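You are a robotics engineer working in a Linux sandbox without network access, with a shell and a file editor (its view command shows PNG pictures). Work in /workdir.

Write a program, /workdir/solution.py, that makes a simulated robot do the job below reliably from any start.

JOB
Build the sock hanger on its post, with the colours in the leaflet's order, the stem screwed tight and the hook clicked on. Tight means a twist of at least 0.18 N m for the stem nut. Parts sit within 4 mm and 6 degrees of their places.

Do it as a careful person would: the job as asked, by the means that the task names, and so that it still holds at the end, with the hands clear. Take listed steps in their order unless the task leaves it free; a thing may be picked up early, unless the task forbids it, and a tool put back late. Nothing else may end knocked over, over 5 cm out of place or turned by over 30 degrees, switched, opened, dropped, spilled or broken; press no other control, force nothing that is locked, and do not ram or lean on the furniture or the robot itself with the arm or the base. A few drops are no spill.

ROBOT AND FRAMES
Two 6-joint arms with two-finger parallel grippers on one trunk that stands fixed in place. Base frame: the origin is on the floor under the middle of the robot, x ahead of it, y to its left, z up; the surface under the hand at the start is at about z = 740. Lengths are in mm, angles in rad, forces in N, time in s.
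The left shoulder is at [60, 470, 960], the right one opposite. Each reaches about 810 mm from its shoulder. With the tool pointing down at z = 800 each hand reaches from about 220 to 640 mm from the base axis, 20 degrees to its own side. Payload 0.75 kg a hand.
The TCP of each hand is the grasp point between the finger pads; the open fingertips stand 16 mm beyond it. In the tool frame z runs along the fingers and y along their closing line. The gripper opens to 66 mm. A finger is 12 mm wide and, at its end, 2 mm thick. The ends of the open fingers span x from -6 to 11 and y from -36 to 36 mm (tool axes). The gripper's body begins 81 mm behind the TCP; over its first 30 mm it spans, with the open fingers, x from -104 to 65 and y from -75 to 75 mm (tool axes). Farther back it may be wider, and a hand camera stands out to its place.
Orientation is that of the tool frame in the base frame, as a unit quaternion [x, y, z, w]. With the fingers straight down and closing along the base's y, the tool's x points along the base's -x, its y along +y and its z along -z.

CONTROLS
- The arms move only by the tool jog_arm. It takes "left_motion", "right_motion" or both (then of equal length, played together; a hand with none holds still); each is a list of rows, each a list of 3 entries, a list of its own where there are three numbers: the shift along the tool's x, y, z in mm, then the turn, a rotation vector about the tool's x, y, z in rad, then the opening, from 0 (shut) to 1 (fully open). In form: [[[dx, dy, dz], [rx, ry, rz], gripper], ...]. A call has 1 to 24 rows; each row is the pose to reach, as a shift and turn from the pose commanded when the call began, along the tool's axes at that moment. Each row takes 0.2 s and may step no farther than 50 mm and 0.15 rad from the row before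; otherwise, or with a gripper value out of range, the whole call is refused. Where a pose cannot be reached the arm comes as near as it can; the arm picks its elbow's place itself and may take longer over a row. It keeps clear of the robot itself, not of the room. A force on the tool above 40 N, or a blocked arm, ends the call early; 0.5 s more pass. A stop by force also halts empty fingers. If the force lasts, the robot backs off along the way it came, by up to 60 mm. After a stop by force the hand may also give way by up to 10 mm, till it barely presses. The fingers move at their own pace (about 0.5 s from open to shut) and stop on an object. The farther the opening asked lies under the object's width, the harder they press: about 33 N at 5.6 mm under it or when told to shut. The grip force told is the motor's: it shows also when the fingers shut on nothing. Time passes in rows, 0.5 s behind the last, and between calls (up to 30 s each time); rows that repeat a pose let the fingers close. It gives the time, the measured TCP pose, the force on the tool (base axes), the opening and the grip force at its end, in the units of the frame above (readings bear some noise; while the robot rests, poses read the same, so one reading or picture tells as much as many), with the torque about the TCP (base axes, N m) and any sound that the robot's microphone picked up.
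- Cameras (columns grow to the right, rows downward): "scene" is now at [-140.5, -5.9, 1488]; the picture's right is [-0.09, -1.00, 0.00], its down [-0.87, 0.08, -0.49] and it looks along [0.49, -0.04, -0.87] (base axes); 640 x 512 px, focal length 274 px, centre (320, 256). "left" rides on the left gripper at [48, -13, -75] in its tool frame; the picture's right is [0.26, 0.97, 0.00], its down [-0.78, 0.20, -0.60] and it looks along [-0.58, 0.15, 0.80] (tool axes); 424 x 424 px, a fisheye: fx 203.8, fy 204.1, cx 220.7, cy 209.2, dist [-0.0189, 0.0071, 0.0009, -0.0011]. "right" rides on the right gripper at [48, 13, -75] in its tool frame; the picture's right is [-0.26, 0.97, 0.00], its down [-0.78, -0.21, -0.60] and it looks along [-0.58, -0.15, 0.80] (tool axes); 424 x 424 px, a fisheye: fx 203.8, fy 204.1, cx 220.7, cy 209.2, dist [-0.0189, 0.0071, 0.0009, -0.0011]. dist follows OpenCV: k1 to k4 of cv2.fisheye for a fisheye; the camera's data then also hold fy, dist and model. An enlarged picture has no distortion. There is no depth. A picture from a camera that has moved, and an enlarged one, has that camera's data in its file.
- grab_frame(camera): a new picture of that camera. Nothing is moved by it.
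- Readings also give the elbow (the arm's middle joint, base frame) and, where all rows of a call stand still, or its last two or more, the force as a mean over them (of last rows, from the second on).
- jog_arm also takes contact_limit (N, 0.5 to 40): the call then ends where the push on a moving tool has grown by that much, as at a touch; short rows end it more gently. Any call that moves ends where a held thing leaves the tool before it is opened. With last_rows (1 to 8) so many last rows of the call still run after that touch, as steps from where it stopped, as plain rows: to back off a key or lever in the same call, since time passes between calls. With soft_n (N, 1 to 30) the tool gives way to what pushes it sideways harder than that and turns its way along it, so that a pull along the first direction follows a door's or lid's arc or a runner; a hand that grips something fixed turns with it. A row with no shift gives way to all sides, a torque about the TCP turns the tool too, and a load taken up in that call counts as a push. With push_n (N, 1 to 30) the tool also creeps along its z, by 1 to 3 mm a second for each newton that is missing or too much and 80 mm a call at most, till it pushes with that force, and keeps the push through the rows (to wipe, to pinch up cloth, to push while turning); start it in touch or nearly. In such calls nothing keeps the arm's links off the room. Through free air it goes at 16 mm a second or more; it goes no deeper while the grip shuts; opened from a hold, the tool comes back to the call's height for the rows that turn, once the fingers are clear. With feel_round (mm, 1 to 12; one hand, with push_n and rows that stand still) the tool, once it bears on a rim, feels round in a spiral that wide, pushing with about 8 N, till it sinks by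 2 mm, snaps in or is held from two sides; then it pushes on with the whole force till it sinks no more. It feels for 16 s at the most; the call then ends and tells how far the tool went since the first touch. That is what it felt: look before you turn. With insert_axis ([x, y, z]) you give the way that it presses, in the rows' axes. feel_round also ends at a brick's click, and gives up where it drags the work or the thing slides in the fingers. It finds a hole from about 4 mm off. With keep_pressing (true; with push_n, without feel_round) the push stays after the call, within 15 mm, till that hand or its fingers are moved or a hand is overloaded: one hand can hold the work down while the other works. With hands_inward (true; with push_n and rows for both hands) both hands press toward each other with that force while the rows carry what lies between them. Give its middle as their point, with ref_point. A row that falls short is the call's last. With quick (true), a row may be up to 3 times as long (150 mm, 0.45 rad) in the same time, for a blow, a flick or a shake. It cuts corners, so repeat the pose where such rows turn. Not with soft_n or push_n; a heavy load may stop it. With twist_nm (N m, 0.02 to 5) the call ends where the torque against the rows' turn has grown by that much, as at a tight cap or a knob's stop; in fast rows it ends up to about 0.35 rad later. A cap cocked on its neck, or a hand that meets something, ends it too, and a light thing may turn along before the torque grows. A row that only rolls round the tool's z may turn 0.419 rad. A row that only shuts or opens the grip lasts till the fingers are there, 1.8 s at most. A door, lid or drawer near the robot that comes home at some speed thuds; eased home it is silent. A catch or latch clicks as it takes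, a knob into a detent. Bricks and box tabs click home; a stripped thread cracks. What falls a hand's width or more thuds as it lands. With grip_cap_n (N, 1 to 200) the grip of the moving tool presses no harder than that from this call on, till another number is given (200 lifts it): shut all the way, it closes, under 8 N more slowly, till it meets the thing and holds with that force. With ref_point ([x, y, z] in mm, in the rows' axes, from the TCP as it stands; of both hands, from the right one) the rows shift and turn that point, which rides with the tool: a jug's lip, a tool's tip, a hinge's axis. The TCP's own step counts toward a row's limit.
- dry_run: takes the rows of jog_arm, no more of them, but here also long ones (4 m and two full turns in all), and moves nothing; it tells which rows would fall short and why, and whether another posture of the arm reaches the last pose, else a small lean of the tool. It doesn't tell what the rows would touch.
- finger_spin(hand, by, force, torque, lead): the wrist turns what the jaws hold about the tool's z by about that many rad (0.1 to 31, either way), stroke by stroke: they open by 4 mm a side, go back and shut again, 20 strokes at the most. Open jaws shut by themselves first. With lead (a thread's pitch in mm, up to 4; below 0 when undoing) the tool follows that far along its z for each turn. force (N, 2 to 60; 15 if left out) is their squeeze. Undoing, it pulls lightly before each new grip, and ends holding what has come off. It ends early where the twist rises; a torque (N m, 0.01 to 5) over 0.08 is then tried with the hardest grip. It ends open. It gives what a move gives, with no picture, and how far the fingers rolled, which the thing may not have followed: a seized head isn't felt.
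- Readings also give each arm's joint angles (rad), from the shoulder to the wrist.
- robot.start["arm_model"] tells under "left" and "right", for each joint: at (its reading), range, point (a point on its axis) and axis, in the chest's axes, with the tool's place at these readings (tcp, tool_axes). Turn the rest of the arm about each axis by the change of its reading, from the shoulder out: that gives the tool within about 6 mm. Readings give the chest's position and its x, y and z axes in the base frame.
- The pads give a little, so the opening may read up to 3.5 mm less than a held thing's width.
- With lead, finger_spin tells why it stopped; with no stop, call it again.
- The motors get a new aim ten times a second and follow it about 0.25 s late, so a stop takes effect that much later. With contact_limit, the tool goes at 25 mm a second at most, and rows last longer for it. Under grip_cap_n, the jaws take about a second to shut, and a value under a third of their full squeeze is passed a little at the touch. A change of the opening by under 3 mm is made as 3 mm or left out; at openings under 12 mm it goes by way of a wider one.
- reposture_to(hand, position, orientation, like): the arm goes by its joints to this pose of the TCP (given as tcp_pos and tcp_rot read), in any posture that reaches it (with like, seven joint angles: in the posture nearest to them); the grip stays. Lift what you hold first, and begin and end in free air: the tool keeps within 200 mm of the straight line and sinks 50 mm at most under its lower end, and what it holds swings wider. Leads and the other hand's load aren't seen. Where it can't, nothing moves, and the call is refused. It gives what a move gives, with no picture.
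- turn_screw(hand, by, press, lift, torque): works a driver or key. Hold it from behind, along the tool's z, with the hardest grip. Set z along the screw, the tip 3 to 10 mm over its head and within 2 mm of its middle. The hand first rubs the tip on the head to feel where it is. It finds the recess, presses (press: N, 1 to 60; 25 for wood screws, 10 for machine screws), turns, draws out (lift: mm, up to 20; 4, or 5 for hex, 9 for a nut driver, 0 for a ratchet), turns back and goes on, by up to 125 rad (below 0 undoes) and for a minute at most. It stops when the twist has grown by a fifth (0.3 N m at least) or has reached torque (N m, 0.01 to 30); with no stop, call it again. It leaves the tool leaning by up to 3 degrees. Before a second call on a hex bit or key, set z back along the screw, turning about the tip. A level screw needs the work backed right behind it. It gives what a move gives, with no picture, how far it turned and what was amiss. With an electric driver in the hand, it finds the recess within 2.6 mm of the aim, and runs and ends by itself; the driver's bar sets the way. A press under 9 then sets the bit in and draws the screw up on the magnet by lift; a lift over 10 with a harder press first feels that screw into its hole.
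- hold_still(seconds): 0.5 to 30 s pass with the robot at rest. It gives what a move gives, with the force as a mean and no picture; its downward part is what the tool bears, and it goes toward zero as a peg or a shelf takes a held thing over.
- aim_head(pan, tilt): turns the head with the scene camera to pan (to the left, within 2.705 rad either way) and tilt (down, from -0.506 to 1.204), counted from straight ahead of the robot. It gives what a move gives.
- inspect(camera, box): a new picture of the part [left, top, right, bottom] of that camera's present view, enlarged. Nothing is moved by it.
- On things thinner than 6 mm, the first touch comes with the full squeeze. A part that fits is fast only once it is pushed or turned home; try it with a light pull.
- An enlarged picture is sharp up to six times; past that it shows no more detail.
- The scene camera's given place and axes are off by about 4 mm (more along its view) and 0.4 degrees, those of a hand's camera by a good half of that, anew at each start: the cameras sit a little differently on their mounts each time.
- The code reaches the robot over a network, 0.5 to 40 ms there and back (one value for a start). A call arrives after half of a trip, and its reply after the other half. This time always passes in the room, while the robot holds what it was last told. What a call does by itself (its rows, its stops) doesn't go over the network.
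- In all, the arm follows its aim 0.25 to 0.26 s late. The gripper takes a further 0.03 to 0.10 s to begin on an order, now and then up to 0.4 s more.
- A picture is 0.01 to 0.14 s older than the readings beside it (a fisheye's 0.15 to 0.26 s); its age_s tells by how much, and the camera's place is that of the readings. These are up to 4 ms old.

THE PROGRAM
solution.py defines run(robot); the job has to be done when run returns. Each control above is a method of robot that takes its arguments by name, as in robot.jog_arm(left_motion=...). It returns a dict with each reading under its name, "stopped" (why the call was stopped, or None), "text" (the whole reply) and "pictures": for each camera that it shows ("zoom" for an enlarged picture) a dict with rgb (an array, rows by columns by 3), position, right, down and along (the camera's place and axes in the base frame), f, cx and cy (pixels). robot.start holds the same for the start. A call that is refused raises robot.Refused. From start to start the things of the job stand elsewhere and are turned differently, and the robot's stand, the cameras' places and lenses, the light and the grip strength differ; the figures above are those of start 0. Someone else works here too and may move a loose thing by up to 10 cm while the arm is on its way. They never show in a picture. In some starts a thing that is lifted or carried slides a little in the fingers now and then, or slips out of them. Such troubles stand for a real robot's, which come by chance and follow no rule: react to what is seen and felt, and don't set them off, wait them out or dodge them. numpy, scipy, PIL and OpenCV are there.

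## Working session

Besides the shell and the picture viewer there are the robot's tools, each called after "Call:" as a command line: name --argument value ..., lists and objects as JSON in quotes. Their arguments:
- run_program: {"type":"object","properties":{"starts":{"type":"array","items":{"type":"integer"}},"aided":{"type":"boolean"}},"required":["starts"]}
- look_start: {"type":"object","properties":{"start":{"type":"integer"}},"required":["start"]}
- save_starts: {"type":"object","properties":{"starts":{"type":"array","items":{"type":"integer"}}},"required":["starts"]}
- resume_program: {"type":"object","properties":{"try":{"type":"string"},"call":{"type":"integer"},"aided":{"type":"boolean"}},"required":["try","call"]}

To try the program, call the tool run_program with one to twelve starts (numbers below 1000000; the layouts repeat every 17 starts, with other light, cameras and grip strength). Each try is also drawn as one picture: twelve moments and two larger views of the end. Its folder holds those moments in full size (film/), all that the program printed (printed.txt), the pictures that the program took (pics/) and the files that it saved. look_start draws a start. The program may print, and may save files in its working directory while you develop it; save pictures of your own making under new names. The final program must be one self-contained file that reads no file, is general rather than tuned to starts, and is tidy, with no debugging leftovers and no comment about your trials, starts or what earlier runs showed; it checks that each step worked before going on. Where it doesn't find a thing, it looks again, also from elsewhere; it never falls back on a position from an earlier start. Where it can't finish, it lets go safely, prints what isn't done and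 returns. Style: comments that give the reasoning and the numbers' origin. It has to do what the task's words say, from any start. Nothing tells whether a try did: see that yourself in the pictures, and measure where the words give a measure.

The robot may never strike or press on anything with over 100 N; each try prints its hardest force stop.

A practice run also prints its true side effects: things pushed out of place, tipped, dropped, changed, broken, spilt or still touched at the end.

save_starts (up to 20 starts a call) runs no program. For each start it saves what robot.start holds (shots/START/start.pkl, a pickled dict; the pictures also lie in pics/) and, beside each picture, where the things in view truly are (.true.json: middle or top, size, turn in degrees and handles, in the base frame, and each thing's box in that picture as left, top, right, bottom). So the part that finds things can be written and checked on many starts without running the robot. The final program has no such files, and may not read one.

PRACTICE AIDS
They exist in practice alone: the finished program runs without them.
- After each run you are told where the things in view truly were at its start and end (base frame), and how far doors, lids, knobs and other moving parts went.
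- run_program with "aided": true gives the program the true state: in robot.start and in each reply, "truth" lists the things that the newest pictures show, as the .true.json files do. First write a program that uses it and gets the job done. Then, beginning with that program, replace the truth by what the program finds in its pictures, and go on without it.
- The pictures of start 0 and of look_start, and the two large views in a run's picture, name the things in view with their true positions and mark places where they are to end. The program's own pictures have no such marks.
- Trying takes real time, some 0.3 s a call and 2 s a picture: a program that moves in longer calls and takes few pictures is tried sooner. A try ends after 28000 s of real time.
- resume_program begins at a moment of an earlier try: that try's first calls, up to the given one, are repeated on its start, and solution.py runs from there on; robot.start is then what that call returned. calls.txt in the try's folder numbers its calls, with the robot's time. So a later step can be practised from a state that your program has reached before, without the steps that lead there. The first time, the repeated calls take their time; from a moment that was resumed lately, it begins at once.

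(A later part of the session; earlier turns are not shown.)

```bash
cd /workdir && cat src/e_world.py src/f_survey.py src/g_grasps.py
```

```text
# ---------------------------------------------------------------------------
# The things in the room, and ways between them
# ---------------------------------------------------------------------------

class Thing:
    def __init__(self, name, shape, T=None, rests=(), grasps=None):
        self.name, self.shape, self.rests, self.grasps = name, shape, rests, grasps
        self.T = T                            # where it stands; None in a hand or while lost
        self.held = None                      # its pose in the tool frame, while a hand has it
        self.mounted = False

    @property
    def racked(self):
        """Whether it is a piece of a rack, or a peg arm that stands in one."""
        return ((self.shape is RACK or self.shape in ARMS.values()) and self.T is not None
                and abs(self.T[2, 3] - RACK_LEVEL) < 7 and not self.mounted)


def clearance(P, pad, obstacles, most=30.0):
    """For each set of points in P, how far it stays from the obstacles beyond each point's pad."""
    flat, pad = np.array(P.reshape(-1, 3).T, np.float32, order="C"), np.broadcast_to(pad, P.shape[:-1]).ravel()
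    far, reach = np.full(len(pad), float(most)), most + pad.max()
    for shape, T in obstacles:
        corners, back = apply(T, shape.corners), np.float32(inv(T))
        low, high = np.float32([corners.min(0) - reach, corners.max(0) + reach])[..., None]
        near = np.nonzero(((flat > low) & (flat < high)).all(0))[0]
        if len(near):
            far[near] = np.minimum(far[near], shape.distance(back[:3, :3] @ flat[:, near] + back[:3, 3:], reach) - pad[near])
    return far.reshape(P.shape[:-1]).min(-1)


def gripper_clearance(tools, width, obstacles):
    """The farther a point is from the TCP, the less surely it is placed: its pad is 4 % of that."""
    skin = gripper_shape(round(width)).skin
    return clearance(apply(tools, skin), 0.04 * np.linalg.norm(skin, axis=1), obstacles)


def hand_clearance(hand, tools, width, obstacles, load=None):
    """The clearance of gripper, forearm and a load (shape, pose in the tool frame) at these poses."""
    elbows = joint_frames(hand.side, inverse(hand.side, tools))[1]
    least = np.minimum(gripper_clearance(tools, width, obstacles),
                       clearance(apply(elbows, np.outer(np.arange(0, FOREARM, 40), EZ)), 50, obstacles))
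    if load is not None:
        least = np.minimum(least, clearance(apply(tools @ load[1], load[0].skin), 0, obstacles))
    return least


def arm_bodies(hand, T, width):
    """The hand's gripper and forearm as obstacles, with the tool at T."""
    return [(gripper_shape(round(width)), T), (FOREARM_SHAPE, joint_frames(hand.side, inverse(hand.side, T))[1])]


def raised(hand, T, height):
    """T lifted, and drawn in towards the shoulder as far as it takes to keep it in reach."""
    T = shift(z=height) @ T
    w = T[:3, 3] - WRIST_TO_TCP * T[:3, 2] - shoulder(hand.side)
    most = np.sqrt(max(598 ** 2 - w[2] ** 2, 0))
    return shift(*-polar(max(0.0, norm(w[:2]) - most) * min(1, height / 30), heading(w))) @ T


class World:
    def __init__(self, robot):
        self.link = Link(robot)
        self.hands = [Hand(self.link, "left"), Hand(self.link, "right")]
        self.head, self.head_fix = View(robot.start["pictures"]["scene"]), np.eye(4)
        self.things = [Thing("furniture", FURNITURE, np.eye(4))]
        self.hub = self.add("hub", HUB, rests=HUB_RESTS)
        self.arms = [self.add(f"{colour} peg arm", ARMS[colour], rests=RACK_RESTS, grasps=ARM_GRASPS)
                     for colour in 2 * COLOURS]
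        self.disc = self.add("disc", DISC, rests=DISC_RESTS, grasps=DISC_GRASPS)
        self.nut = self.add("stem nut", NUT, rests=NUT_RESTS, grasps=NUT_GRASPS)
        self.hook = self.add("hook", HOOK, rests=HOOK_RESTS, grasps=HOOK_GRASPS)

    def add(self, *description, **more):
        self.things.append(Thing(*description, **more))
        return self.things[-1]

    def move(self, thing, T):
        """Note a thing's new place. With an arm in a rack go that rack and its other arms."""
        old, racked, thing.T = thing.T, thing.racked, T
        if racked and thing.racked:
            d = gap(old, T) * [1, 1, 0, 0, 0, 1]
            for other in self.things:
                if other is not thing and other.racked and norm(gap(old, other.T)[:3]) < 150:
                    other.T = nudged(other.T, d, old[:3, 3])

    def look(self, points, margin):
        """An enlarged picture from the head that holds these points."""
        view = self.link.enlarge("scene", self.head.project(apply(inv(self.head_fix), points)), margin, 85)
        view.camera = self.head_fix @ view.camera
        return view

    def other(self, hand):
        return self.hands[hand is self.hands[0]]

    def standing(self, *but):
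        return [(thing.shape, thing.T) for thing in self.things if thing.T is not None and thing not in but]

    def bodies(self, hand):
        """A hand with its load, as it is now."""
        load = [(hand.load.shape, hand.at @ hand.load.held)] if hand.load else []
        return arm_bodies(hand, hand.at, hand.width) + load

    def route(self, hand, target, margin=14.0):
        """Joint angles to target: up, across and down, as low as keeps the margin. None if blocked."""
        obstacles = self.standing() + self.bodies(self.other(hand))
        load = hand.load and (hand.load.shape, hand.load.held)
        width = max(hand.width, hand.opening)
        ends = np.array([hand.at, target])
        at_ends = np.minimum(hand_clearance(hand, ends, width, obstacles, load), margin) - 1.5

        def free(path):
            """Near either end it needs no more clearance than that end has."""
            fine = np.vstack([path, (path[1:] + path[:-1]) / 2])
            tools = hand.pose_at(fine)
            away = np.linalg.norm(tools[:, None, :3, 3] - ends[:, :3, 3], axis=2)
            need = np.minimum((at_ends + 0.15 * np.maximum(away - 30, 0)).min(1), margin)
            return (hand_clearance(hand, tools, width, obstacles, load) >= need).all()

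        def climb(T, q, slant):
            """The ever longer ways up from T, and whether something stood in the way of the next."""
            ways = [q[None]]
            for height in (30, 60, 90, 120, 160, 210):
                step = hand.joints_for(raised(hand, shift(*slant * min(height, 60)) @ T, height))
                if joint_room(step) < min(joint_room(q), 0) - 0.03 or np.abs(step - ways[-1][-1]).max() > 0.7:
                    break
                if not free(np.array([ways[-1][-1], step])):
                    return ways, True
                ways.append(np.vstack([ways[-1], step]))
            return ways, False

        rises = []
        for T, q in zip(ends, (hand.joints, hand.joints_for(target))):
            ways, blocked = climb(T, q, np.zeros(3))
            if blocked:
                ways = max([ways] + [climb(T, q, polar(0.5, a))[0] for a in np.arange(8) * 45 * DEG], key=len)
            rises.append(ways)
        for up, down in sorted(itertools.product(*rises), key=lambda pair: len(pair[0]) + len(pair[1])):
            across = np.vstack([up[-1], hand.swing(up[-1], down[-1])])
            if free(across):
                return np.vstack([up[1:], across[1:], down[-2::-1]])
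        return None

    def go(self, hand, target):
        """Move a hand through free air. The other hand, if it is empty, gets out of the way."""
        hand.fix, mate = np.eye(4), self.other(hand)
        ahead, load = np.array([target, target @ shift(z=55)]), hand.load and (hand.load.shape, hand.load.held)
        if mate.load is None and hand_clearance(hand, ahead, hand.opening, self.bodies(mate), load).min() < 25:
            self.park(mate)
        path = self.route(hand, target)
        for blocker in (mate, hand) if mate.load is None else (hand,):
            if path is None:
                self.park(blocker)
                path = self.route(hand, target)
        if path is None:
            raise Trouble(f"no free way for the {hand.name} hand")
        hand.follow(path)

    def park(self, hand):
        """Beside the work and above everything, where the hand hides nothing from the head."""
        hand.fix = np.eye(4)
        target = tool_at([330, -480 * hand.side, 1000], 0, 0)
        if norm(gap(hand.at, target)[:3]) > 20:
            path = self.route(hand, target)
            path = self.route(hand, target, 3.0) if path is None else path
            if path is None:
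                raise Trouble(f"the {hand.name} hand is hemmed in")
            hand.follow(path)


# ---------------------------------------------------------------------------
# Finding the things from the head, reading the leaflet, calibrating the arms
# ---------------------------------------------------------------------------

WORK_AREA = ((200, 860), (-640, 640))     # the part of the table that the hands can reach
FOUND = 0.5                               # true fits score 0.6 to 0.8, false ones under 0.45


def head_views(world):
    """Enlarged pictures from the head that cover the work area."""
    for hand in world.hands:
        world.park(hand)
    return [world.look(list(itertools.product((240, 800), (y - 240, y + 240), (TABLE, 830))), 0)
            for y in (-350, 0, 350)]


def overviews(world):
    """Sets of pictures of the table: from the head, then from each free hand over its own side."""
    yield head_views(world)
    for hand, (x, y) in itertools.product(world.hands, ((300, 420), (480, 420), (300, 200), (450, 230))):
        spot = np.array([x + 70, -y * hand.side, TABLE])
        T = tool_at([x, spot[1], 1000], heading(spot - shoulder(hand.side)), 20 * DEG)
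        if hand.load is None and hand.room(T) > 0.05:
            world.go(hand, T)
            yield [hand.look(spot + list(itertools.product((-130, 130), (-150, 150), [0])), 0)]
            world.park(hand)


def sightings(world, thing, views):
    """The poses at which these views show such a thing, the surest first.

    What is known hides it, but for the racks and their other colours: those may have gone with it.
    """
    hiders = [(other.shape, other.T) for other in world.things[1:] if other is not thing and other.T is not None
              and (other.shape is thing.shape or thing.shape not in ARMS.values() or not other.racked)]
    found = []
    for fit in search(thing.shape, thing.rests, views, hiders + [hand.gripper for hand in world.hands], WORK_AREA):
        if fit.score > FOUND and all(norm(gap(fit.T, T)[:3]) > 100 for T in found):
            found.append(fit.T)
    return found


def find(world, thing, *view_sets):
    """Look for a thing all over the table: in the views at hand, then in new ones from elsewhere."""
    for views in itertools.chain(view_sets, overviews(world)):
        found = sightings(world, thing, views)
        if found:
            return world.move(thing, found[0])
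    thing.T = None
    raise Trouble(f"the {thing.name} is not in sight")


def find_leaflet(world, hub):
    """The leaflet is the big white sheet behind the hub. Returns its pose and a close picture."""
    whole = View(world.link.robot.grab_frame(camera="scene")["pictures"]["scene"])
    sheet = np.array(list(itertools.product(np.arange(-30, 330, 24), np.arange(-240, 241, 24), [0])))
    on = (np.abs(sheet[:, 0] - 150) < 150) & (np.abs(sheet[:, 1]) < 212)
    feet = np.array(list(itertools.product(np.arange(170, 500, 8), np.arange(-300, 301, 8), [0])))
    feet = feet + [*hub[:2, 3], TABLE]
    white = sample(whole.likeness("white"), whole.project(feet[:, None] + apply(LEAFLET_LEAN, sheet)))
    T = shift(*feet[np.argmax(white[:, on].mean(1) - white[:, ~on].mean(1))]) @ LEAFLET_LEAN
    view = world.look(apply(T, LEAFLET.corners), 10)
    fit = refine(LEAFLET, T, spread([10, 10, 4], [1, 2, 6]), [view], sigmas=(16, 8, 4, 2, 1.2))
    if fit.score < FOUND:
        raise Trouble("the leaflet is not in sight")
    return fit.T, view


def read_leaflet(view, T):
    """The colours in the order of the steps, each with the heading of its two sockets.

    Steps 2 to 5 each show their part in the panel's corner; the view from above shows the star,
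    its top being the side away from the robot. The places are in mm on the sheet.
    """
    def colours(patches):
        tints = []
        for patch in patches:
            L = np.log(sample(view.rgb, view.project(apply(T, patch))[None])[0] + 6)
            chroma = L[:, ::2] - L[:, 1:2]
            tint = chroma - np.median(chroma, 0)          # against the paper round the print
            tints.append(unit(np.linalg.norm(tint, axis=1) @ tint))
        match = np.array(tints) @ unit([CHROMA[colour][1] for colour in COLOURS]).T
        order = max(itertools.permutations(range(4)), key=lambda order: match[range(4), order].sum())
        if match[range(4), order].min() < 0.6:
            raise Trouble("the leaflet's colours cannot be made out")
        return [COLOURS[k] for k in order]

    square = np.array(list(itertools.product(np.arange(-7, 7.1, 0.7), np.arange(-9, 9.1, 0.7), [0])))
    steps = colours([square + place for place in ((260, 9, 0), (260, -92, 0), (260, -193, 0), (173, 111, 0))])
    ray = np.array(list(itertools.product(np.r_[-33:-13, 14:34], np.arange(-4.5, 4.6, 0.5), [0])))
    star = colours([apply(shift(44, -101) @ rot_z(k * 45 * DEG), ray) for k in range(4)])
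    return [(colour, star.index(colour) * 45 * DEG) for colour in steps]


def fit_errors(hands, seen_from, hub):
    """The arms' errors and the hub's place that make all sightings of the hub agree."""
    def errors(x, hand):
        return x[3:].reshape(2, -1)[hands.index(hand)] * ERROR_SIZES

    def hub_at(x):
        return shift(*x[:2]) @ hub @ rot_z(x[2] * DEG)

    def misses(x):
        # A sighting is good to about 0.4 mm and 0.2 degrees.
        return np.concatenate([x[3:], x[:3] / 20] + [
            gap(hub_at(x), hand.true_camera(q, given, errors(x, hand)) @ seen) / np.repeat([0.4, 0.2 * DEG], 3)
            for hand, q, given, seen in seen_from])

    start = np.concatenate([np.zeros(3)] + [hand.errors / ERROR_SIZES for hand in hands])
    x = least_squares(misses, start, loss="soft_l1").x
    for hand in hands:
        hand.errors = errors(x, hand)
    return hub_at(x)


def seat_camera(hand):
    """Where the hand's camera sees its own fingertips tells how it sits on its mount."""
    tips = fingertip_shape(hand.width)
    view = hand.look(apply(hand.at, tips.corners), 8)
    view.hiders = []
    fit = locate(tips, hand.at, spread(2.5, 0.1), [view], reach=8)
    note('tips', view=pack(view), T=fit.T); say('tips', hand.name, '%.2f' % fit.score, fmt(gap(np.eye(4), inv(hand.at) @ fit.T)))  # DEV
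    if fit.score > FOUND:
        hand.seat[:3] = (hand.at - fit.T)[:3, 3] @ view.camera[:3, :3]


def calibrate(world, hub):
    """Each hand looks at the hub from several sides. Returns the hub's pose as both agree on it."""
    seen_from = []
    for hand in world.hands:
        towards, count = heading(hub[:3, 3] - shoulder(hand.side)), 0
        for turn, lean, back, up in ((0, 20, 90, 85), (45, 30, 60, 80), (-45, 30, 60, 80), (0, 35, 50, 75),
                                     (0, 5, 130, 70), (25, 15, 180, 95), (-20, 20, 110, 90), (0, 10, 170, 110)):
            way = towards + turn * DEG * hand.side
            T = tool_at(hub[:3, 3] - polar(back, way, -up), way, lean * DEG)
            if count == 5 or hand.room(T) < 0.05:
                continue
            if not hand.seat.any():
                seat_camera(hand)
            world.go(hand, T)
            view = hand.look(apply(hub, HUB.corners), 12 if count else 35)
            fit = locate(HUB, hub, spread(15, 5), [view], [], 15 if count else 45, 2 if count else 5)
            note('cal', view=pack(view), T=fit.T); say('cal', hand.name, '%.2f' % fit.score, fmt(gap(hub, fit.T)))  # DEV
            if fit.score > FOUND:
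                count += 1
                seen_from.append((hand, view.joints, view.given, inv(view.camera) @ fit.T))
                hub = fit_errors(world.hands, seen_from, hub)
        if count < 3:
            raise Trouble(f"the {hand.name} hand's camera does not find the hub")
        world.park(hand)
    return hub


def survey(world):
    """Find all things and calibrate the arms. Returns the leaflet's colours with their headings."""
    views = head_views(world)
    find(world, world.hub, views)
    world.add("post", POST, world.hub.T)
    T, close = find_leaflet(world, world.hub.T)
    world.add("leaflet", LEAFLET, T)
    colours = read_leaflet(close, T)
    for arm in world.arms:
        find(world, arm, views)
        if arm.racked:
            world.add("rack", RACK, arm.T @ rot_y(-DROOP))
    for thing in (world.disc, world.nut, world.hook):
        find(world, thing, views)
    board = world.add("board", BOARD, rests=BOARD_RESTS)
    board.T = next(iter(sightings(world, board, views)), None)
    # The head's camera sits a little off, and all that it saw is off alike.
    hub = calibrate(world, world.hub.T)
    world.head_fix = shift(*(hub - world.hub.T)[:3, 3])
    for thing in world.things[1:]:
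        if thing.T is not None:
            thing.T = hub if thing.shape in (HUB, POST) else world.head_fix @ thing.T
    return colours


# ---------------------------------------------------------------------------
# Choosing grasps
# ---------------------------------------------------------------------------

APPROACH = 55.0               # from here the hand looks at a thing, then goes straight to it
PICK_GAP, RELEASE_GAP = 14.0, 8.0     # by how much the fingers are wider than the thing


class Grasp:
    """The tool's pose in a thing's frame, the thing's width there, and what speaks against it."""

    def __init__(self, T, width, cost, mounts):
        self.T, self.width, self.cost = T, width, cost
        self.mounts = mounts                  # whether the thing may be pushed home by it


def pinches(shape, point, closing, approach, width, leans, spins=(0,), depths=(10,), cost=0.0, mounts=True):
    """Grasps across a point: leaning about the closing line, spun about z, the camera to either side.

    depth is how far beyond the TCP the point lies between the fingers; their tips are at 16.
    """
    grasps = []
    for lean, spin, depth, flip in itertools.product(leans, spins, depths, (1, -1)):
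        axes = np.c_[np.cross(closing, approach), closing, approach] * [flip, flip, 1]
        T = rot_z(spin * DEG) @ pose(axes, point) @ rot_y(flip * lean * DEG) @ shift(-3, 0, -depth)
        grasps.append(Grasp(T, width, cost + 0.05 * (depth - min(depths)), mounts))
    free = gripper_clearance(stack(grasps), width + RELEASE_GAP, [(shape, np.eye(4))]) > 0.5
    return [grasp for grasp, ok in zip(grasps, free) if ok]


def stack(grasps):
    return np.array([grasp.T for grasp in grasps])


def arm_grasps():
    """Over the tenon, where a push does not tip the bar; farther out or flat, only to pass it on."""
    bar, grasps = ARMS["blue"], []
    for x, cost in ((3, 0.0), (10, 0.3), (17, 0.7), (25, 1.2)):
        grasps += pinches(bar, (x, 0, 9), EY, -EZ, 12, range(-50, 56, 5), cost=cost)
    for x, cost in ((96, 0.0), (130, 0.3)):
        grasps += pinches(bar, (x, 0, 7), EY, -EZ, 12, range(-60, 61, 15), cost=cost, mounts=False)
    for x, way in itertools.product((40, 96), (EY, -EY)):
        grasps += pinches(bar, (x, 0, 7), EZ, way, 14, range(-30, 31, 15), depths=(13,), cost=1, mounts=False)
    return grasps


# Nut and hook lie with their x or y upright. A grasp from their upper end can stand them up; by
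# the others they are only laid down anew. Where a part is thin, the tool can also lean sideways.
STANDING_LEANS, OTHER_LEANS = range(35, 71, 5), range(80, 151, 10)


def nut_grasps():
    spins = np.arange(156, 205, 6)
    return (pinches(NUT, (0, 0, 33), EY, -EZ, 2 * NUT_RADIUS, STANDING_LEANS, spins, (7, 11))
            + pinches(NUT, (0, 0, 33), EY, -EZ, 2 * NUT_RADIUS, OTHER_LEANS, spins, (7, 11), mounts=False)
            + pinches(NUT, (0, 0, 8), EY, -EZ, 21.8, range(70, 151, 10), range(144, 217, 6), (12,), 0.7, False)
            + pinches(NUT, (0, 0, 61), EY, -EZ, 7.8, range(40, 131, 10), range(130, 231, 10), (12,), 1, False))


def hook_grasps():
    grasps = []
    for up in (1, -1):
        spins = 90 * up + np.arange(-12, 13, 6)
        grasps += pinches(HOOK, (0, 0, 12), EY, -EZ, 2 * CAP_RADIUS, STANDING_LEANS, spins, (11, 13))
        grasps += pinches(HOOK, (0, 0, 12), EY, -EZ, 2 * CAP_RADIUS, OTHER_LEANS, spins, (11, 13), mounts=False)
        for angle, (leans, depth) in itertools.product(np.arange(50, 281, 15) * DEG, (
                ((-15, 0, 15), 13.5), ((-30, 30), 15), ((-55, -42, 42, 55), 16.5))):
            out = np.array([np.sin(angle), 0, -np.cos(angle)])
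            grasps += pinches(HOOK, LOOP_MIDDLE * EZ + LOOP_RADIUS * out, out, up * EY, 2 * WIRE_RADIUS,
                              leans, depths=(depth,), cost=1.5, mounts=False)
    return grasps


ARM_GRASPS, NUT_GRASPS, HOOK_GRASPS = arm_grasps(), nut_grasps(), hook_grasps()
DISC_GRASPS = pinches(DISC, (0, 0, 13), EY, -EZ, 2 * DISC_BOSS, range(0, 51, 10), range(0, 360, 12))
# Shut fingers whose lowest edge rests on a bar, over its tenon.
POKES = [Grasp(tool_at([1, 0, BAR_TOP], spin * DEG, lean * DEG) @ shift(-8, 0, -16), 0, lean / 100, False)
         for spin in range(0, 360, 15) for lean in range(0, 51, 10)]


def strain(hand, stages):
    """The cost of going through these stages (first axis) of tool poses; infinite if it can't."""
    q = hand.joints_for(stages)
    room = hand.room(stages).min(0)
    smooth = np.abs(np.diff(q, axis=0, prepend=q[:1])).max((0, -1)) < 0.9
    # A nearly straight elbow or wrist has to turn far for a small correction.
    cost = 4 * np.maximum(0.25 - room, 0) + np.maximum(0.6 - q[..., 4].min(0), 0)
    return np.where((room > 0.02) & smooth, cost, np.inf)


def crowding(hand, costs, stages, widths, obstacles):
    """Adds to the finite costs what nearness to obstacles at these stages costs."""
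    least = np.where(np.isfinite(costs), 30.0, 0)
    for width, tools in itertools.product(np.unique(widths), stages):
        which = (least > 0.3) & (widths == width)
        if which.any():
            least[which] = np.minimum(least[which], hand_clearance(hand, tools[which], width, obstacles))
    return costs + np.where(least > 0.3, 0.2 * np.maximum(5 - least, 0) + 0.01 * (30 - least), np.inf)


def pick_costs(hand, T, grasps, obstacles):
    """For each grasp, the cost of taking a thing at T and lifting it."""
    tools = T @ stack(grasps)
    stages = np.array([tools @ shift(z=-APPROACH), tools, shift(z=30) @ tools])
    costs = strain(hand, stages) + [grasp.cost for grasp in grasps]
    widths = np.array([grasp.width + PICK_GAP for grasp in grasps])
    # A fingertip may brush the table: the soft arm gives way by a few millimetres at 2 N.
    obstacles = [(shape, shift(z=-4 * (shape is FURNITURE)) @ at) for shape, at in obstacles]
    return crowding(hand, costs, stages[1::-1], widths, obstacles)


class Seat:
    """Where a part belongs. Each way is a list of the part's poses on its way in, up to its release."""

    def __init__(self, T, ways, handicaps, references):
        self.T, self.ways, self.handicaps = T, T @ np.array(ways), np.array(handicaps, float)
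        self.references = references          # the things that show the cameras where the seat is

    def costs(self, hand, grasps, obstacles, slack=-0.3):
        """By way and grasp, the cost of mounting the part and drawing the hand back.

        To save time, a way is left out unless it promises to come within slack of the grasp's best.
        """
        tools = np.swapaxes(self.ways, 0, 1)[:, :, None] @ stack(grasps)
        stages = np.concatenate([tools, tools[-1:] @ shift(z=-25)])
        hopes = self.handicaps[:, None] + [grasp.cost if grasp.mounts else np.inf for grasp in grasps]
        possible = np.isfinite(hopes) & (hand.room(tools[0]) > 0)
        hopes[~possible] = np.inf
        hopes[possible] += strain(hand, stages[:, possible])
        costs, each = np.full(hopes.shape, np.inf), np.arange(len(grasps))
        widths = np.array([grasp.width + RELEASE_GAP for grasp in grasps])
        for way in np.argsort(hopes, 0):
            hope = np.where(hopes[way, each] < costs.min(0) + slack, hopes[way, each], np.inf)
            costs[way, each] = crowding(hand, hope, stages[:, way, each][[-2, -1, 1]], widths, obstacles)
        return costs


HANDOVER_GAP = 16.0           # the least that the two grippers stay apart


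def plan_handover(giver, gives, give_costs, taker, takes, take_costs, obstacles):
    """The cheapest way from one hand's grasps to the other's: (cost, give, take, thing's pose, approach)."""
    give_costs = give_costs + [10.0 * (grasp.mounts and len(gives) > 1) for grasp in gives]
    best = [np.argsort(costs)[:min(60, np.isfinite(costs).sum())] for costs in (give_costs, take_costs)]
    if not len(best[0]) or not len(best[1]):
        return None
    gives, takes = [gives[k] for k in best[0]], [takes[k] for k in best[1]]
    offered, taken = stack(gives), stack(takes)
    backs = np.array([np.eye(4)] + [shift(*APPROACH * unit([x, 0, -1])) for x in (0, 1, -1)])
    apart = np.array([gripper_clearance(taken[:, None] @ backs, takes[0].width + PICK_GAP, [(gripper_shape(24), T)])
                      for T in offered])
    # The taker comes straight on where it can, else aslant from the side away from the giver.
    back = 1 + np.argmax(apart[..., 1:] - [0, 4, 4], -1)
    apart = np.minimum(apart[..., 0], np.take_along_axis(apart, back[..., None], -1)[..., 0])
    pairs = np.add.outer(give_costs[best[0]], take_costs[best[1]])
    pairs += np.where(apart > HANDOVER_GAP, 0.05 * (30 - apart) + 0.3 * (back > 1), np.inf)
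    # The meeting is in front of the robot and above the hanger, with the thing as upright as may be.
    choices = list(itertools.product((290, 350), (-80, 0, 80), range(0, 360, 15), (0, 25, -25), (0, 45, -45, 90, -90)))
    x, y, yaw, pitch, roll = np.array(choices, float).T
    meetings = rot_z(yaw * DEG) @ rot_y(pitch * DEG) @ rot_x(roll * DEG)
    meetings[:, :3, 3] = np.c_[x, y, 0 * x + 985] - meetings[:, :3, :3] @ offered[:, :3, 3].mean(0) / 2
    ease = [np.array([strain(hand, meetings @ np.array([T, T @ shift(z=-APPROACH)])[:, None]) for T in tools])
            for hand, tools in ((giver, offered), (taker, taken))]
    total = pairs[..., None] + ease[0][:, None] + ease[1] + (np.abs(pitch) + np.abs(roll)) / 60
    for k in np.argsort(total, None)[:60]:
        i, j, m = np.unravel_index(k, total.shape)
        if not np.isfinite(total[i, j, m]):
            break
        tools = meetings[m] @ offered[i], meetings[m] @ taken[j]
        if taker.room(tools[1] @ backs[back[i, j]]) > 0 and all(
                hand_clearance(hand, T[None], 30, obstacles + arm_bodies(mate, U, 24))[0] > HANDOVER_GAP - 2
                for hand, T, mate, U in ((giver, tools[0], taker, tools[1]), (taker, tools[1], giver, tools[0]))):
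            return total[i, j, m], gives[i], takes[j], meetings[m], backs[back[i, j]]
    return None


def cornered(corner, tilt, inset, z):
    """A peg arm's pose in its seat's frame, tipped both ways so that one corner of its tenon is lowest.

    corner gives the signs of its x and y. It lies inset from both walls, and z above the hub's top.
    """
    x, y = corner
    place = shift(x * (SOCKET_HALF - inset), y * (SOCKET_HALF - inset), z)
    return place @ rot_y(x * tilt) @ rot_x(-y * tilt) @ shift(-x * BAR_HALF, -y * BAR_HALF, TENON)


def arm_seat(world, angle):
    """The tenon has 0.5 mm of play and no chamfer, and the arm is placed to about 1 mm.

    So it goes in corner first: that corner dips into the socket 4 mm clear of the walls (1.8 mm
    deep at 12 degrees), is drawn into the socket's corner, and is set upright against both walls.
    Fingers that would meet the hub's boss let go with the tenon half in.
    """
    ways, handicaps = [], []
    for corner, tilt, proud in itertools.product(itertools.product((-1, 1), repeat=2), (12, 8), (0, 10)):
        inset = tilt / 4 + 1
        ways.append([cornered(corner, share * tilt * DEG, *place) for share, place in (
            (1, (inset, 14)), (1, (inset, 3)), (1, (inset, -8)), (1, (-4, -8)), (0, (-4, -7)), (0, (-1, -12)))]
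            + [shift(z=proud)])
        handicaps.append(0.1 * proud + 0.2 * (12 - tilt) + 0.1 * corner[0])
    return Seat(world.hub.T @ rot_z(angle) @ shift(SOCKET_RADIUS), ways, handicaps, [world.hub])


def peg_seat(base, level, top, references):
    """A seat on a round peg of the base that reaches from level to top; the part may be turned any way."""
    ways = [[rot_z(spin) @ shift(z=z) for z in (top - level + 12, top - level + 3, 0)] for spin in ALL_ROUND]
    return Seat(base @ shift(z=level), ways, 0 * ALL_ROUND, references)
```

```bash
cd /workdir && cat src/h_handling.py src/i_mounting.py dev/spy.py dev/e8.py dev/build.py dev/resume.py
```

```text
# ---------------------------------------------------------------------------
# Picking up, passing from hand to hand, letting go
# ---------------------------------------------------------------------------

class Plan:
    """Which hand picks a thing up by which grasp, and how it then passes it on or where it lays it."""

    def __init__(self, cost, hand, grasp, handover=None, spot=None):
        self.cost, self.hand, self.grasp, self.handover, self.spot = cost, hand, grasp, handover, spot


def plan_for(world, thing, seat, coming=()):
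    """The cheapest plan that brings a thing into a hand that can mount it; None if there is none.

    coming are obstacles that are not there yet. Only a peg arm is long enough to change hands.
    """
    obstacles, grasps, plans = world.standing(thing) + list(coming), thing.grasps, []
    picks = {hand: pick_costs(hand, thing.T, grasps, obstacles) for hand in world.hands}
    mounts = {hand: seat.costs(hand, grasps, obstacles).min(0) for hand in world.hands}
    for hand in world.hands:
        costs = picks[hand] + mounts[hand]
        if np.isfinite(costs).any():
            plans.append(Plan(costs.min(), hand, grasps[costs.argmin()]))
    for hand in world.hands if not plans and thing in world.arms else ():
        mate = world.other(hand)
        found = plan_handover(hand, grasps, picks[hand], mate, grasps, mounts[mate], obstacles)
        if found:
            plans.append(Plan(found[0] + 2, hand, found[1], found[2:]))
    return min(plans, key=lambda plan: plan.cost, default=None)


def plan_relay(world, thing, seat, coming=()):
    """The plan to lay a thing on a free spot from where the same hand can later take it to its seat.

    Failing that, a spot where it is at least easy to pick up again will do.
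    """
    now, plans = world.standing(thing), []
    later, centre = now + list(coming), apply(thing.T, middle(thing.shape))
    flat = shift(-centre[0], -centre[1], TABLE + 1 - apply(thing.T, thing.shape.corners)[:, 2].min()) @ thing.T
    spots = np.array(list(itertools.product(np.arange(90 - TABLE_FRONT, 200, 25), np.arange(90 - TABLE_SIDE, TABLE_SIDE - 89, 25),
                                            [TABLE + 12]))) + [*seat.T[:2, 3], 0]
    room = clearance(spots[:, None], 0, later[1:], 130)
    free = (room > 70) & (np.linalg.norm((spots - seat.T[:3, 3])[:, :2], axis=1) > STAR_RADIUS + 75)
    for hand in world.hands:
        picks = pick_costs(hand, thing.T, thing.grasps, now)
        best = np.argsort(picks)[:min(60, np.isfinite(picks).sum())]
        if not len(best):
            continue
        mounts = seat.costs(hand, thing.grasps, later).min(0)
        able = np.isfinite(mounts)
        # A lying part is best taken from its upper end, so that end should point at the shoulder.
        out = spots[free] - shoulder(hand.side)
        offs = np.array([0] if thing.shape is DISC else [0, 30, -30, 60, -60, 90, -90]) * DEG
        turns = heading(out)[:, None] + offs - heading(centre - shoulder(hand.side) if thing.shape is DISC
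                                                       else -thing.T[:3, 2])
        effort = (np.linalg.norm(spots[free] - centre, axis=1) / 600 + (130 - room[free]) / 40)[:, None]
        effort = effort + np.abs(offs) / 2 + np.abs(wrap(turns)) / 4
        tried = 0
        for i, j in zip(*np.unravel_index(np.argsort(effort, None), effort.shape)):
            T = shift(*spots[free][i, :2]) @ rot_z(turns[i, j]) @ flat
            lays = picks[best] + pick_costs(hand, T, [thing.grasps[k] for k in best], now)
            if np.isfinite(lays).any():
                again = pick_costs(hand, T, thing.grasps, later)
                cost = lays.min() + effort[i, j] + 2 * min((again + mounts)[able].min(initial=np.inf), again.min() + 5)
                plans.append(Plan(cost, hand, thing.grasps[best[lays.argmin()]], spot=T))
                tried += 1
                if tried >= 12 and min(plan.cost for plan in plans) < 10 or tried == 60:
                    break
    return min(plans, key=lambda plan: plan.cost, default=None)


def middle(shape):
    return (shape.corners.min(0) + shape.corners.max(0)) / 2


def sight(world, hand, thing, T, front, mm, deg):
    """Go to the pose front and find a thing that is thought to be at T. Returns its pose or None.

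    It may be off by mm along the base's axes and by deg about its own. One picture tells the
    distance badly, so the hand also looks from beside, on its way there.
    """
    mate, marks = world.other(hand), apply(T, thing.shape.corners)
    asides = front @ np.array([shift(*d) for d in itertools.product((0, -25, -50), (55, -55), (-10, -45))])
    costs = strain(hand, asides[None]) + np.linalg.norm(asides[:, :3, 3] - hand.at[:3, 3], axis=1) / 300
    costs += [3 * gripper_shape(round(hand.opening)).blocks(hand.eye[:3, 3], apply(inv(aside), marks), 2).mean()
              for aside in asides]
    costs[hand_clearance(hand, asides, hand.opening, world.standing() + world.bodies(mate)) < 15] = np.inf
    views = []
    for tool in [asides[costs.argmin()], front] if np.isfinite(costs).any() else [front]:
        world.go(hand, tool)
        views.insert(0, hand.look(marks, 20))
    cov = spread(mm, 0) + spread(0, deg, T @ shift(*middle(thing.shape)), T[:3, 3])
    fit = locate(thing.shape, T, cov, views, world.standing(thing)[1:] + [mate.gripper], 2.5 * np.max(mm))
    for view in views: note('sight', view=pack(view), T=fit.T, guess=T, name=thing.name)  # DEV
    say('sight', thing.name, len(views), '%.2f' % fit.score, fmt(gap(T, fit.T)))  # DEV
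    return fit.T if fit.score > FOUND else None


def close_on(hand, thing, T, grasp):
    """Go straight to the grasp of a thing at T, and shut the fingers on it."""
    target = T @ grasp.T
    hand.follow(hand.line(target, 12))
    hand.settle(target, 1.0, 2)
    # The fingers draw the thing into their middle plane and square to their faces.
    slip = gap(inv(grasp.T), inv(hand.at) @ T)
    pinch = nudged(inv(grasp.T), slip * [1, 0, 1, 0, 0, 0])
    hand.grip(0, 3)
    say('close', hand.name, 'width %.1f' % hand.width, fmt(slip))  # DEV
    # The pads give: the opening reads up to 3.5 mm less than the width.
    if not -4.0 < hand.width - grasp.width < 1.5:
        hand.grip(grasp.width + PICK_GAP, 3)
        hand.follow(hand.line(hand.at @ shift(z=-APPROACH), 12))
        return None
    return pinch


def pick(world, thing, planner):
    """Pick a thing up by the planner's plan, made anew if the thing is not where it was. Returns that plan."""
    for _ in range(6):
        if thing.T is None:
            find(world, thing)
        plan, planned = planner(), thing.T
        if plan is None:
            raise Trouble(f"no hand can get at the {thing.name}")
        hand, grasp = plan.hand, plan.grasp
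        say('plan', thing.name, hand.name, gname(grasp), '%.1f' % plan.cost, gname(plan.handover[0]) if plan.handover else '')  # DEV
        hand.opening = grasp.width + PICK_GAP
        # What lies on the table may lie partly on the board, and so aslant. A round part's spin is no matter.
        turns = [1, 1, 4] if thing.racked else [5, 5, 0.01 if thing.shape in (DISC, NUT) else 5]
        T = sight(world, hand, thing, planned, planned @ grasp.T @ shift(z=-APPROACH), [6, 6, 3], turns)
        if T is None:
            find(world, thing)
            continue
        world.move(thing, T)
        moved = gap(planned @ grasp.T, T @ grasp.T)
        if (norm(moved[:3]) > 15 or norm(moved[3:]) > 12 * DEG
                or np.isinf(pick_costs(hand, T, [grasp], world.standing(thing))[0])):
            continue
        hand.follow(hand.line(T @ grasp.T @ shift(z=-25), 15))
        thing.held = close_on(hand, thing, T, grasp)
        if thing.held is not None:
            hand.load, hand.grasp, thing.T = thing, grasp, None
            hand.follow(hand.line(shift(z=32) @ hand.at, 8))
            return plan
    raise Trouble(f"the {thing.name} could not be picked up")


def let_go(hand, back=APPROACH):
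    """Open the fingers a little and draw them back along themselves, as far as the arm allows."""
    hand.grip(hand.grasp.width + RELEASE_GAP, 3)
    hand.load = None
    path = hand.line(hand.at @ shift(z=-back), 12)
    hand.follow(path[:max(2, int(np.cumprod(joint_room(path) > -0.1).sum()))])


def hand_over(world, giver, take, meeting, back):
    """The giver holds its load at the meeting place; the other hand looks at it there and takes it."""
    taker, thing = world.other(giver), giver.load
    world.go(giver, meeting @ giver.grasp.T)
    for _ in range(3):
        T = giver.at @ thing.held
        taker.opening = take.width + PICK_GAP
        T = sight(world, taker, thing, T, T @ take.T @ back, 4, 2.5)
        if T is None:
            continue
        taker.follow(taker.line(T @ take.T @ nudged(np.eye(4), 0.5 * gap(np.eye(4), back)), 15))
        held = close_on(taker, thing, T, take)
        if held is not None:
            taker.load, taker.grasp, thing.held = thing, take, held
            let_go(giver)
            return taker
    raise Trouble(f"the {thing.name} could not be passed from hand to hand")


def lay_down(world, hand, T):
    """Set the load down at T, which is a millimetre above the table."""
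    thing = hand.load
    target = T @ inv(thing.held)
    world.go(hand, shift(z=30) @ target)
    hand.follow(hand.line(shift(z=-1.5) @ target, 6))
    let_go(hand)
    thing.T = shift(z=-1) @ T


def fetch(world, thing, seat):
    """Bring a thing into a hand that can mount it, laying it down anew on the way if need be."""
    for _ in range(4):
        plan = pick(world, thing, lambda: plan_for(world, thing, seat) or plan_relay(world, thing, seat))
        if plan.spot is None:
            return hand_over(world, plan.hand, *plan.handover) if plan.handover else plan.hand
        lay_down(world, plan.hand, plan.spot)
    raise Trouble(f"the {thing.name} cannot be taken so that it can be mounted")


def clear_away(world, thing, seat):
    """Move a loose part that would be hard to get at under or beside the finished star."""
    star = [(ARMS["blue"], arm_seat(world, k * 45 * DEG).T) for k in range(8)]
    away = norm((apply(thing.T, middle(thing.shape)) - seat.T[:3, 3])[:2])
    if away < STAR_RADIUS + 130:
        later = plan_for(world, thing, seat, star) if away > STAR_RADIUS + 40 else None
        if (later is None or later.cost > 1.5) and plan_relay(world, thing, seat, star):
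            plan = pick(world, thing, lambda: plan_relay(world, thing, seat, star))
            lay_down(world, plan.hand, plan.spot)


# ---------------------------------------------------------------------------
# Measuring a held part against its seat, with the idle hand as a second eye
# ---------------------------------------------------------------------------

def watch(world, hand, thing, parts, tools):
    """Bring the idle hand to where it sees a thing from the side, as it and the tool take these poses."""
    idle = world.other(hand)
    marks = apply(parts[0], thing.shape.skin[np.linalg.norm(thing.shape.skin, axis=1) < 26])
    spot = marks.mean(0)
    # The spot lies straight ahead of the camera, so the idle hand's own fingers do not hide it.
    choices = np.array(list(itertools.product(range(0, 360, 15), (15, 25, 35, 45), (200, 240, 290), (0, 90, -90))))
    around, above, far, roll = choices.T
    poses = shift(*spot) @ rot_z(around * DEG) @ rot_y((90 + above) * DEG) @ rot_z(roll * DEG)
    poses[:, :3, 3] -= poses[:, :3, 2] * far[:, None] + poses[:, :3, :3] @ idle.eye[:3, 3]
    costs = strain(idle, poses[None]) + np.abs(idle.joints_for(poses) - idle.joints).max(1) / 4
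    costs += np.abs(poses[:, :3, 2] @ unit(spot - apply(tools[0], hand.eye[:3, 3]))) + far / 200 + above / 60
    if thing.shape in ARMS.values():          # a bar shows its pitch from the side only
        costs += 1.5 * np.abs(poses[:, :3, 2] @ parts[0][:3, 0])
    working = [body for T in tools for body in arm_bodies(hand, T, hand.width)]
    obstacles = world.standing() + working + [(thing.shape, T) for T in parts]
    best = np.argsort(costs)[:min(150, np.isfinite(costs).sum())]
    best = best[hand_clearance(idle, poses[best], idle.width, obstacles) > 22]
    for k in best:
        eye = apply(poses[k], idle.eye[:3, 3])
        costs[k] += 4 * np.any([shape.blocks(apply(inv(T), eye), apply(inv(T), marks))
                                for shape, T in world.standing(thing)[1:] + working[:1]], 0).mean()
    idle.fix = np.eye(4)
    for _ in range(2):
        for k in best[np.argsort(costs[best])[:5]]:
            path = world.route(idle, poses[k])
            if path is not None:
                say('watch', choices[k], '%.1f' % costs[k])  # DEV
                return idle.follow(path)
        world.park(idle)
    raise Trouble(f"no place from which to watch the {thing.name}")


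def measure(world, hand, thing, seat):
    """Find from both hands' cameras where they and a part truly are, as counted from its seat.

    A part in the fingers can slide along them and tip about their closing line; one that was let
    go in its seat may stand too high. Returns whether the cameras found part and seat.
    """
    idle, held, centre, base = world.other(hand), thing is hand.load, seat.T[:3, 3], seat.references[0]
    world.link.call("hold_still", seconds=0.5)            # the pictures are up to 0.26 s old
    part = hand.at @ thing.held if held else thing.T
    skin, top = thing.shape.skin, base.shape.skin[base.shape.skin[:, 2] > -1]
    points = np.vstack([apply(part, skin[np.linalg.norm(skin, axis=1) < 45]), apply(base.T, top)])
    views = [hand.look(points, 6), idle.look(points, 6)]
    others = world.standing(thing, *seat.references)[1:]
    own, mate = hand.gripper, idle.gripper
    covs = [spread(3, 1.2), spread(3, 1.2), spread([2, 0.7, 2], [0.7, 3, 0.7], hand.at @ shift(z=10), centre)
            if held else spread([0.7, 0.7, 4], [1, 2, 2], part, centre)]
    start = np.zeros((3, 6))
    for k, view in enumerate(views):
        hiders = world.standing(thing, base)[1:] + [own, mate, (thing.shape, part)]
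        seen = locate(base.shape, base.T, covs[k], [view], hiders, 8, 2)
        start[k] = -gap(shift(*centre), seen.T @ inv(base.T) @ shift(*centre)) * (seen.score > 0.35)
    x, shares, counts = adjust(
        [(thing.shape, part, [int(held), 0, 1])] + [(ref.shape, ref.T, [0, 0, 0]) for ref in seat.references],
        [(*own, [1, 0, 0]), (*mate, [0, 1, 0])] + [(*body, [0, 0, 0]) for body in others],
        list(zip(views, ([1, 0, 0], [0, 1, 0]))), covs, centre, start, (16, 8, 4, 2, 1.2))
    for k, view in enumerate(views):  # DEV
        note('measure', view=pack(view), x=x, held=held, part=part, centre=centre, name=thing.name, k=k, own=own[1], mate=mate[1], widths=(hand.width, idle.width), things=[(t.name, t.T) for t in world.things if t is not thing], refs=[r.name for r in seat.references])  # DEV
    say('measure', shares.ravel(), counts.ravel().astype(int), 'tool', fmt(x[0]), 'part', fmt(x[2]))  # DEV
    if min(shares[0].max(), shares[1:].max()) < FOUND:
        return False
    if held:
        thing.held = inv(hand.at) @ nudged(part, x[2], centre)
    else:
        thing.T = nudged(part, x[2], centre)
    for eye, nudge in ((hand, x[0]), (idle, x[1])):
        eye.fix = nudged(eye.fix, nudge, centre)
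    return True


# ---------------------------------------------------------------------------
# Mounting the parts
# ---------------------------------------------------------------------------

def height(seat, T):
    return float((inv(seat.T) @ T)[2, 3])


def present(world, hand, seat, attempt=0):
    """Hold the load over its seat, with the other hand watching. Returns the way in, another at each attempt."""
    thing, mate = hand.load, world.other(hand)
    costs = seat.costs(hand, [hand.grasp], world.standing(), 1.0)[:, 0]
    ways = seat.ways[np.argsort(costs)[:max(1, (costs < costs.min() + 0.9).sum())]]
    way = ways[attempt % len(ways)]
    say('way', np.argsort(costs)[attempt % len(ways)], np.sort(costs)[:len(ways)])  # DEV
    tools = way @ inv(thing.held)
    if norm((mate.at - seat.T)[:3, 3]) < 170:
        world.park(mate)
    world.go(hand, tools[0])
    watch(world, hand, thing, way[[0, -1]], np.array([tools[0], tools[-1], tools[-1] @ shift(z=-APPROACH)]))
    return way


def take_aim(world, hand, seat, part):
    """Measure and correct until the load hangs at this pose, just clear of its seat."""
    thing = hand.load
    for _ in range(4):
        if not measure(world, hand, thing, seat):
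            raise Trouble(f"the cameras do not find the {thing.name} over its seat")
        target = part @ inv(thing.held)
        off = norm(gap(hand.at @ thing.held, part)[:3])
        if off > 3:
            hand.follow(hand.line(target, 6))
        hand.settle(target, 0.6)
        if off < 3:
            break


def press(hand, start, *tools):
    """Go through these poses in touch with the work. The arm is soft: 3 mm too far presses with 2 N."""
    path = [hand.line(T, 2, before) for before, T in zip((start,) + tools, tools)]
    stopped = hand.play(hand.leading(np.vstack(path))[0])
    if stopped:
        raise Trouble(f"the {hand.name} arm was stopped: {stopped}")


def mount_arm(world, hand, seat):
    arm = hand.load
    for attempt in range(5):
        way = present(world, hand, seat, attempt)
        take_aim(world, hand, seat, way[1])
        press(hand, *way[1:-1] @ inv(arm.held))
        say('  deep', fmt(gap(np.eye(4), inv(seat.T) @ hand.at @ arm.held)))  # DEV
        if measure(world, hand, arm, seat) and height(seat, hand.at @ arm.held) < TENON - 6:
            break
        hand.follow(hand.line(way[0] @ inv(arm.held), 6))
    else:
        raise Trouble(f"the {arm.name} does not go into its socket")
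    press(hand, hand.at, shift(z=-4) @ way[-1] @ inv(arm.held))
    arm.T, arm.mounted = seat.T @ shift(z=max(0.0, height(seat, hand.at @ arm.held))) @ rot_y(DROOP), True
    let_go(hand)
    press_home(world, hand, arm, seat)


def press_home(world, hand, arm, seat):
    """A bar that stands proud would hold the disc up: press it down with shut fingertips."""
    for overshoot in (6, 10, 16, None):
        seen = measure(world, hand, arm, seat)
        say('  seated', seen, fmt(gap(np.eye(4), inv(seat.T) @ arm.T)))  # DEV
        if seen and height(seat, arm.T) < 1.2:
            return
        costs = [pick_costs(h, seat.T, POKES, world.standing(arm)) + 0.5 * (h is not hand) for h in world.hands]
        h, k = np.unravel_index(np.argmin(costs), np.shape(costs))
        if overshoot is None or np.isinf(costs[h][k]):
            break
        hand, home = world.hands[h], seat.T @ POKES[k].T
        above = shift(z=height(seat, arm.T) + 12) @ home
        world.park(world.other(hand))
        hand.opening = 0
        world.go(hand, above)
        watch(world, hand, arm, arm.T[None], np.array([above, home]))
        measure(world, hand, arm, seat)
        hand.settle(above, 1.0)
        press(hand, above, shift(z=-overshoot) @ home)
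        hand.follow(hand.line(above @ shift(z=-25), 10))
    raise Trouble(f"the {arm.name} is not seated in its socket")


def mount_pair(world, colour, angle):
    """Both arms of a colour, each into the socket that is the easier to bring it to."""
    arms = [arm for arm in world.arms if arm.shape is ARMS[colour]]
    seats = [arm_seat(world, angle + turn) for turn in (0, np.pi)]

    def cost(order):
        plans = [plan_for(world, arm, seat) for arm, seat in zip(arms, order)]
        return sum(plan.cost if plan else 100 for plan in plans)

    for arm, seat in zip(arms, min((seats, seats[::-1]), key=cost)):
        mount_arm(world, fetch(world, arm, seat), seat)


# ---- development logging ----
import pickle
np.set_printoptions(precision=2, suppress=True, linewidth=200)
LOG = []
def note(tag, **k): LOG.append(dict(tag=tag, **k))
def pack(v):
    d = {k: x for k, x in v.__dict__.items() if k not in ('smooth', '_likeness', 'hiders')}
    d['own'] = [(WORLD[0].hands[int(norm(WORLD[0].hands[1].at - T) < 1e-6)].width, T) for _, T in v.hiders]
    d['rgb'] = v.rgb.astype(np.uint8)
    return d
def fmt(d): return '%s mm %s deg' % (np.round(d[:3], 2), np.round(d[3:] / DEG, 2))
def save(): pickle.dump(LOG, open('log.pkl', 'wb'))
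WORLD = []
SAY = open('say.txt', 'w', 1)
def say(*a): print('%4.0f' % WORLD[0].link.reply['time_s'], *a, file=SAY)
def gname(g):
    z = g.T[:3, 2]; p = apply(g.T, [3, 0, 10]); return '[%.0f,%.0f/%+.0f%s]' % (p[0], p[2], np.arctan2(z[0], -z[2]) / DEG, 't' if g.T[0, 0] < 0 else 'o')
class Counted:
    """Counts the robot's calls, so that a try can be resumed."""
    def __init__(s, robot, start=None, n=0): s.robot, s.start, s.Refused, s.n = robot, start or robot.start, robot.Refused, n
    def __getattr__(s, name):
        def call(**k):
            r = getattr(s.robot, name)(**k); s.n += 1
            if name not in ('inspect', 'grab_frame'): s.last = s.n
            return r
        return call
HAND_KEYS = ('errors', 'fix', 'lead', 'command', 'opening', 'seat', 'mount')
def snap(W, label, **more):
    R = W.link.robot
    start = {k: v for k, v in R.start.items() if k not in ('pictures', 'text', 'truth')}
    start['pictures'] = {c: {**p, 'rgb': np.shape(p['rgb'])} for c, p in R.start['pictures'].items()}
    note('snap', label=label, call=R.n, start=start, head_fix=W.head_fix, more=more, time=W.link.reply['time_s'],
         things=[(t.name, t.T, t.held, t.mounted) for t in W.things],
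         hands=[({k: np.copy(getattr(h, k)) if getattr(h, k) is not None else None for k in HAND_KEYS}, h.load and W.things.index(h.load), h.grasp and dict(h.grasp.__dict__)) for h in W.hands])
    save()
def restore(robot, S):
    start = dict(S['start']); start['pictures'] = {c: {**p, 'rgb': np.zeros(p['rgb'], np.uint8)} for c, p in start['pictures'].items()}
    W = World(Counted(robot, start, S['call'])); WORLD.append(W); W.head_fix = S['head_fix']
    for name, *_ in S['things'][len(W.things):]: W.add(name, dict(post=POST, leaflet=LEAFLET, rack=RACK, board=BOARD)[name])
    for t, row in zip(W.things, S['things']): t.T, t.held, t.mounted = row[1:]
    for h, (d, load, grasp) in zip(W.hands, S['hands']):
        h.__dict__.update(d); h.opening = float(h.opening); h.load = load and W.things[load]; h.grasp = grasp and Grasp(**grasp)
    W.link.call('hold_still', seconds=0.5)
    return W


def run(robot):
    W = World(robot); WORLD.append(W)
    try:
        colours = survey(W); say(W.hub.T[:3, 3], [h.errors[:9] / DEG for h in W.hands])
        note('world', things=[(t.name, t.T) for t in W.things], errors=[h.errors for h in W.hands], seats=[h.seat for h in W.hands])
        seats = {W.disc: peg_seat(W.hub.T, 14.4, 48, []), W.nut: peg_seat(W.hub.T, 32.4, 48, []), W.hook: peg_seat(W.hub.T, 84.4, 98.4, [])}
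        for p, s in seats.items():
            clear_away(W, p, s)
        for colour, angle in colours:
            mount_pair(W, colour, angle)
        for h in W.hands: W.park(h)
        say('done')
    except Trouble as e:
        say('TROUBLE', e)
    finally:
        save()
import glob, sys
files = sorted(glob.glob('/workdir/src/[a-y]_*.py')) + (sys.argv[1:] or ['/workdir/src/z_run.py'])
open('/workdir/solution.py', 'w').write(''.join(open(f).read() for f in files))
compile(open('/workdir/solution.py').read(), 'solution.py', 'exec')
# resume.py RUN LABEL experiment.py : build with the snapshot embedded as STATE
import sys, glob, pickle, base64, zlib, subprocess
d = sorted(glob.glob('/workdir/runs/%s*' % sys.argv[1]))[0]
snaps = [e for e in pickle.load(open(d + '/log.pkl', 'rb')) if e['tag'] == 'snap']
print([(e['label'], e['call'], round(e['time'])) for e in snaps])
S = [e for e in snaps if e['label'] == sys.argv[2]][-1]
open('/tmp/state.py', 'w').write("\nimport base64, zlib\nSTATE = pickle.loads(zlib.decompress(base64.b64decode(%r)))\n" % base64.b64encode(zlib.compress(pickle.dumps(S))))
subprocess.run(['python3', '/workdir/dev/build.py', '/workdir/dev/spy.py', '/tmp/state.py', sys.argv[3]], check=True)
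print('try', d.split('/')[-1], 'call', S['call']); print(''.join(open(d + '/calls.txt').readlines()[max(0, S['call'] - 2):S['call'] + 1]))
```

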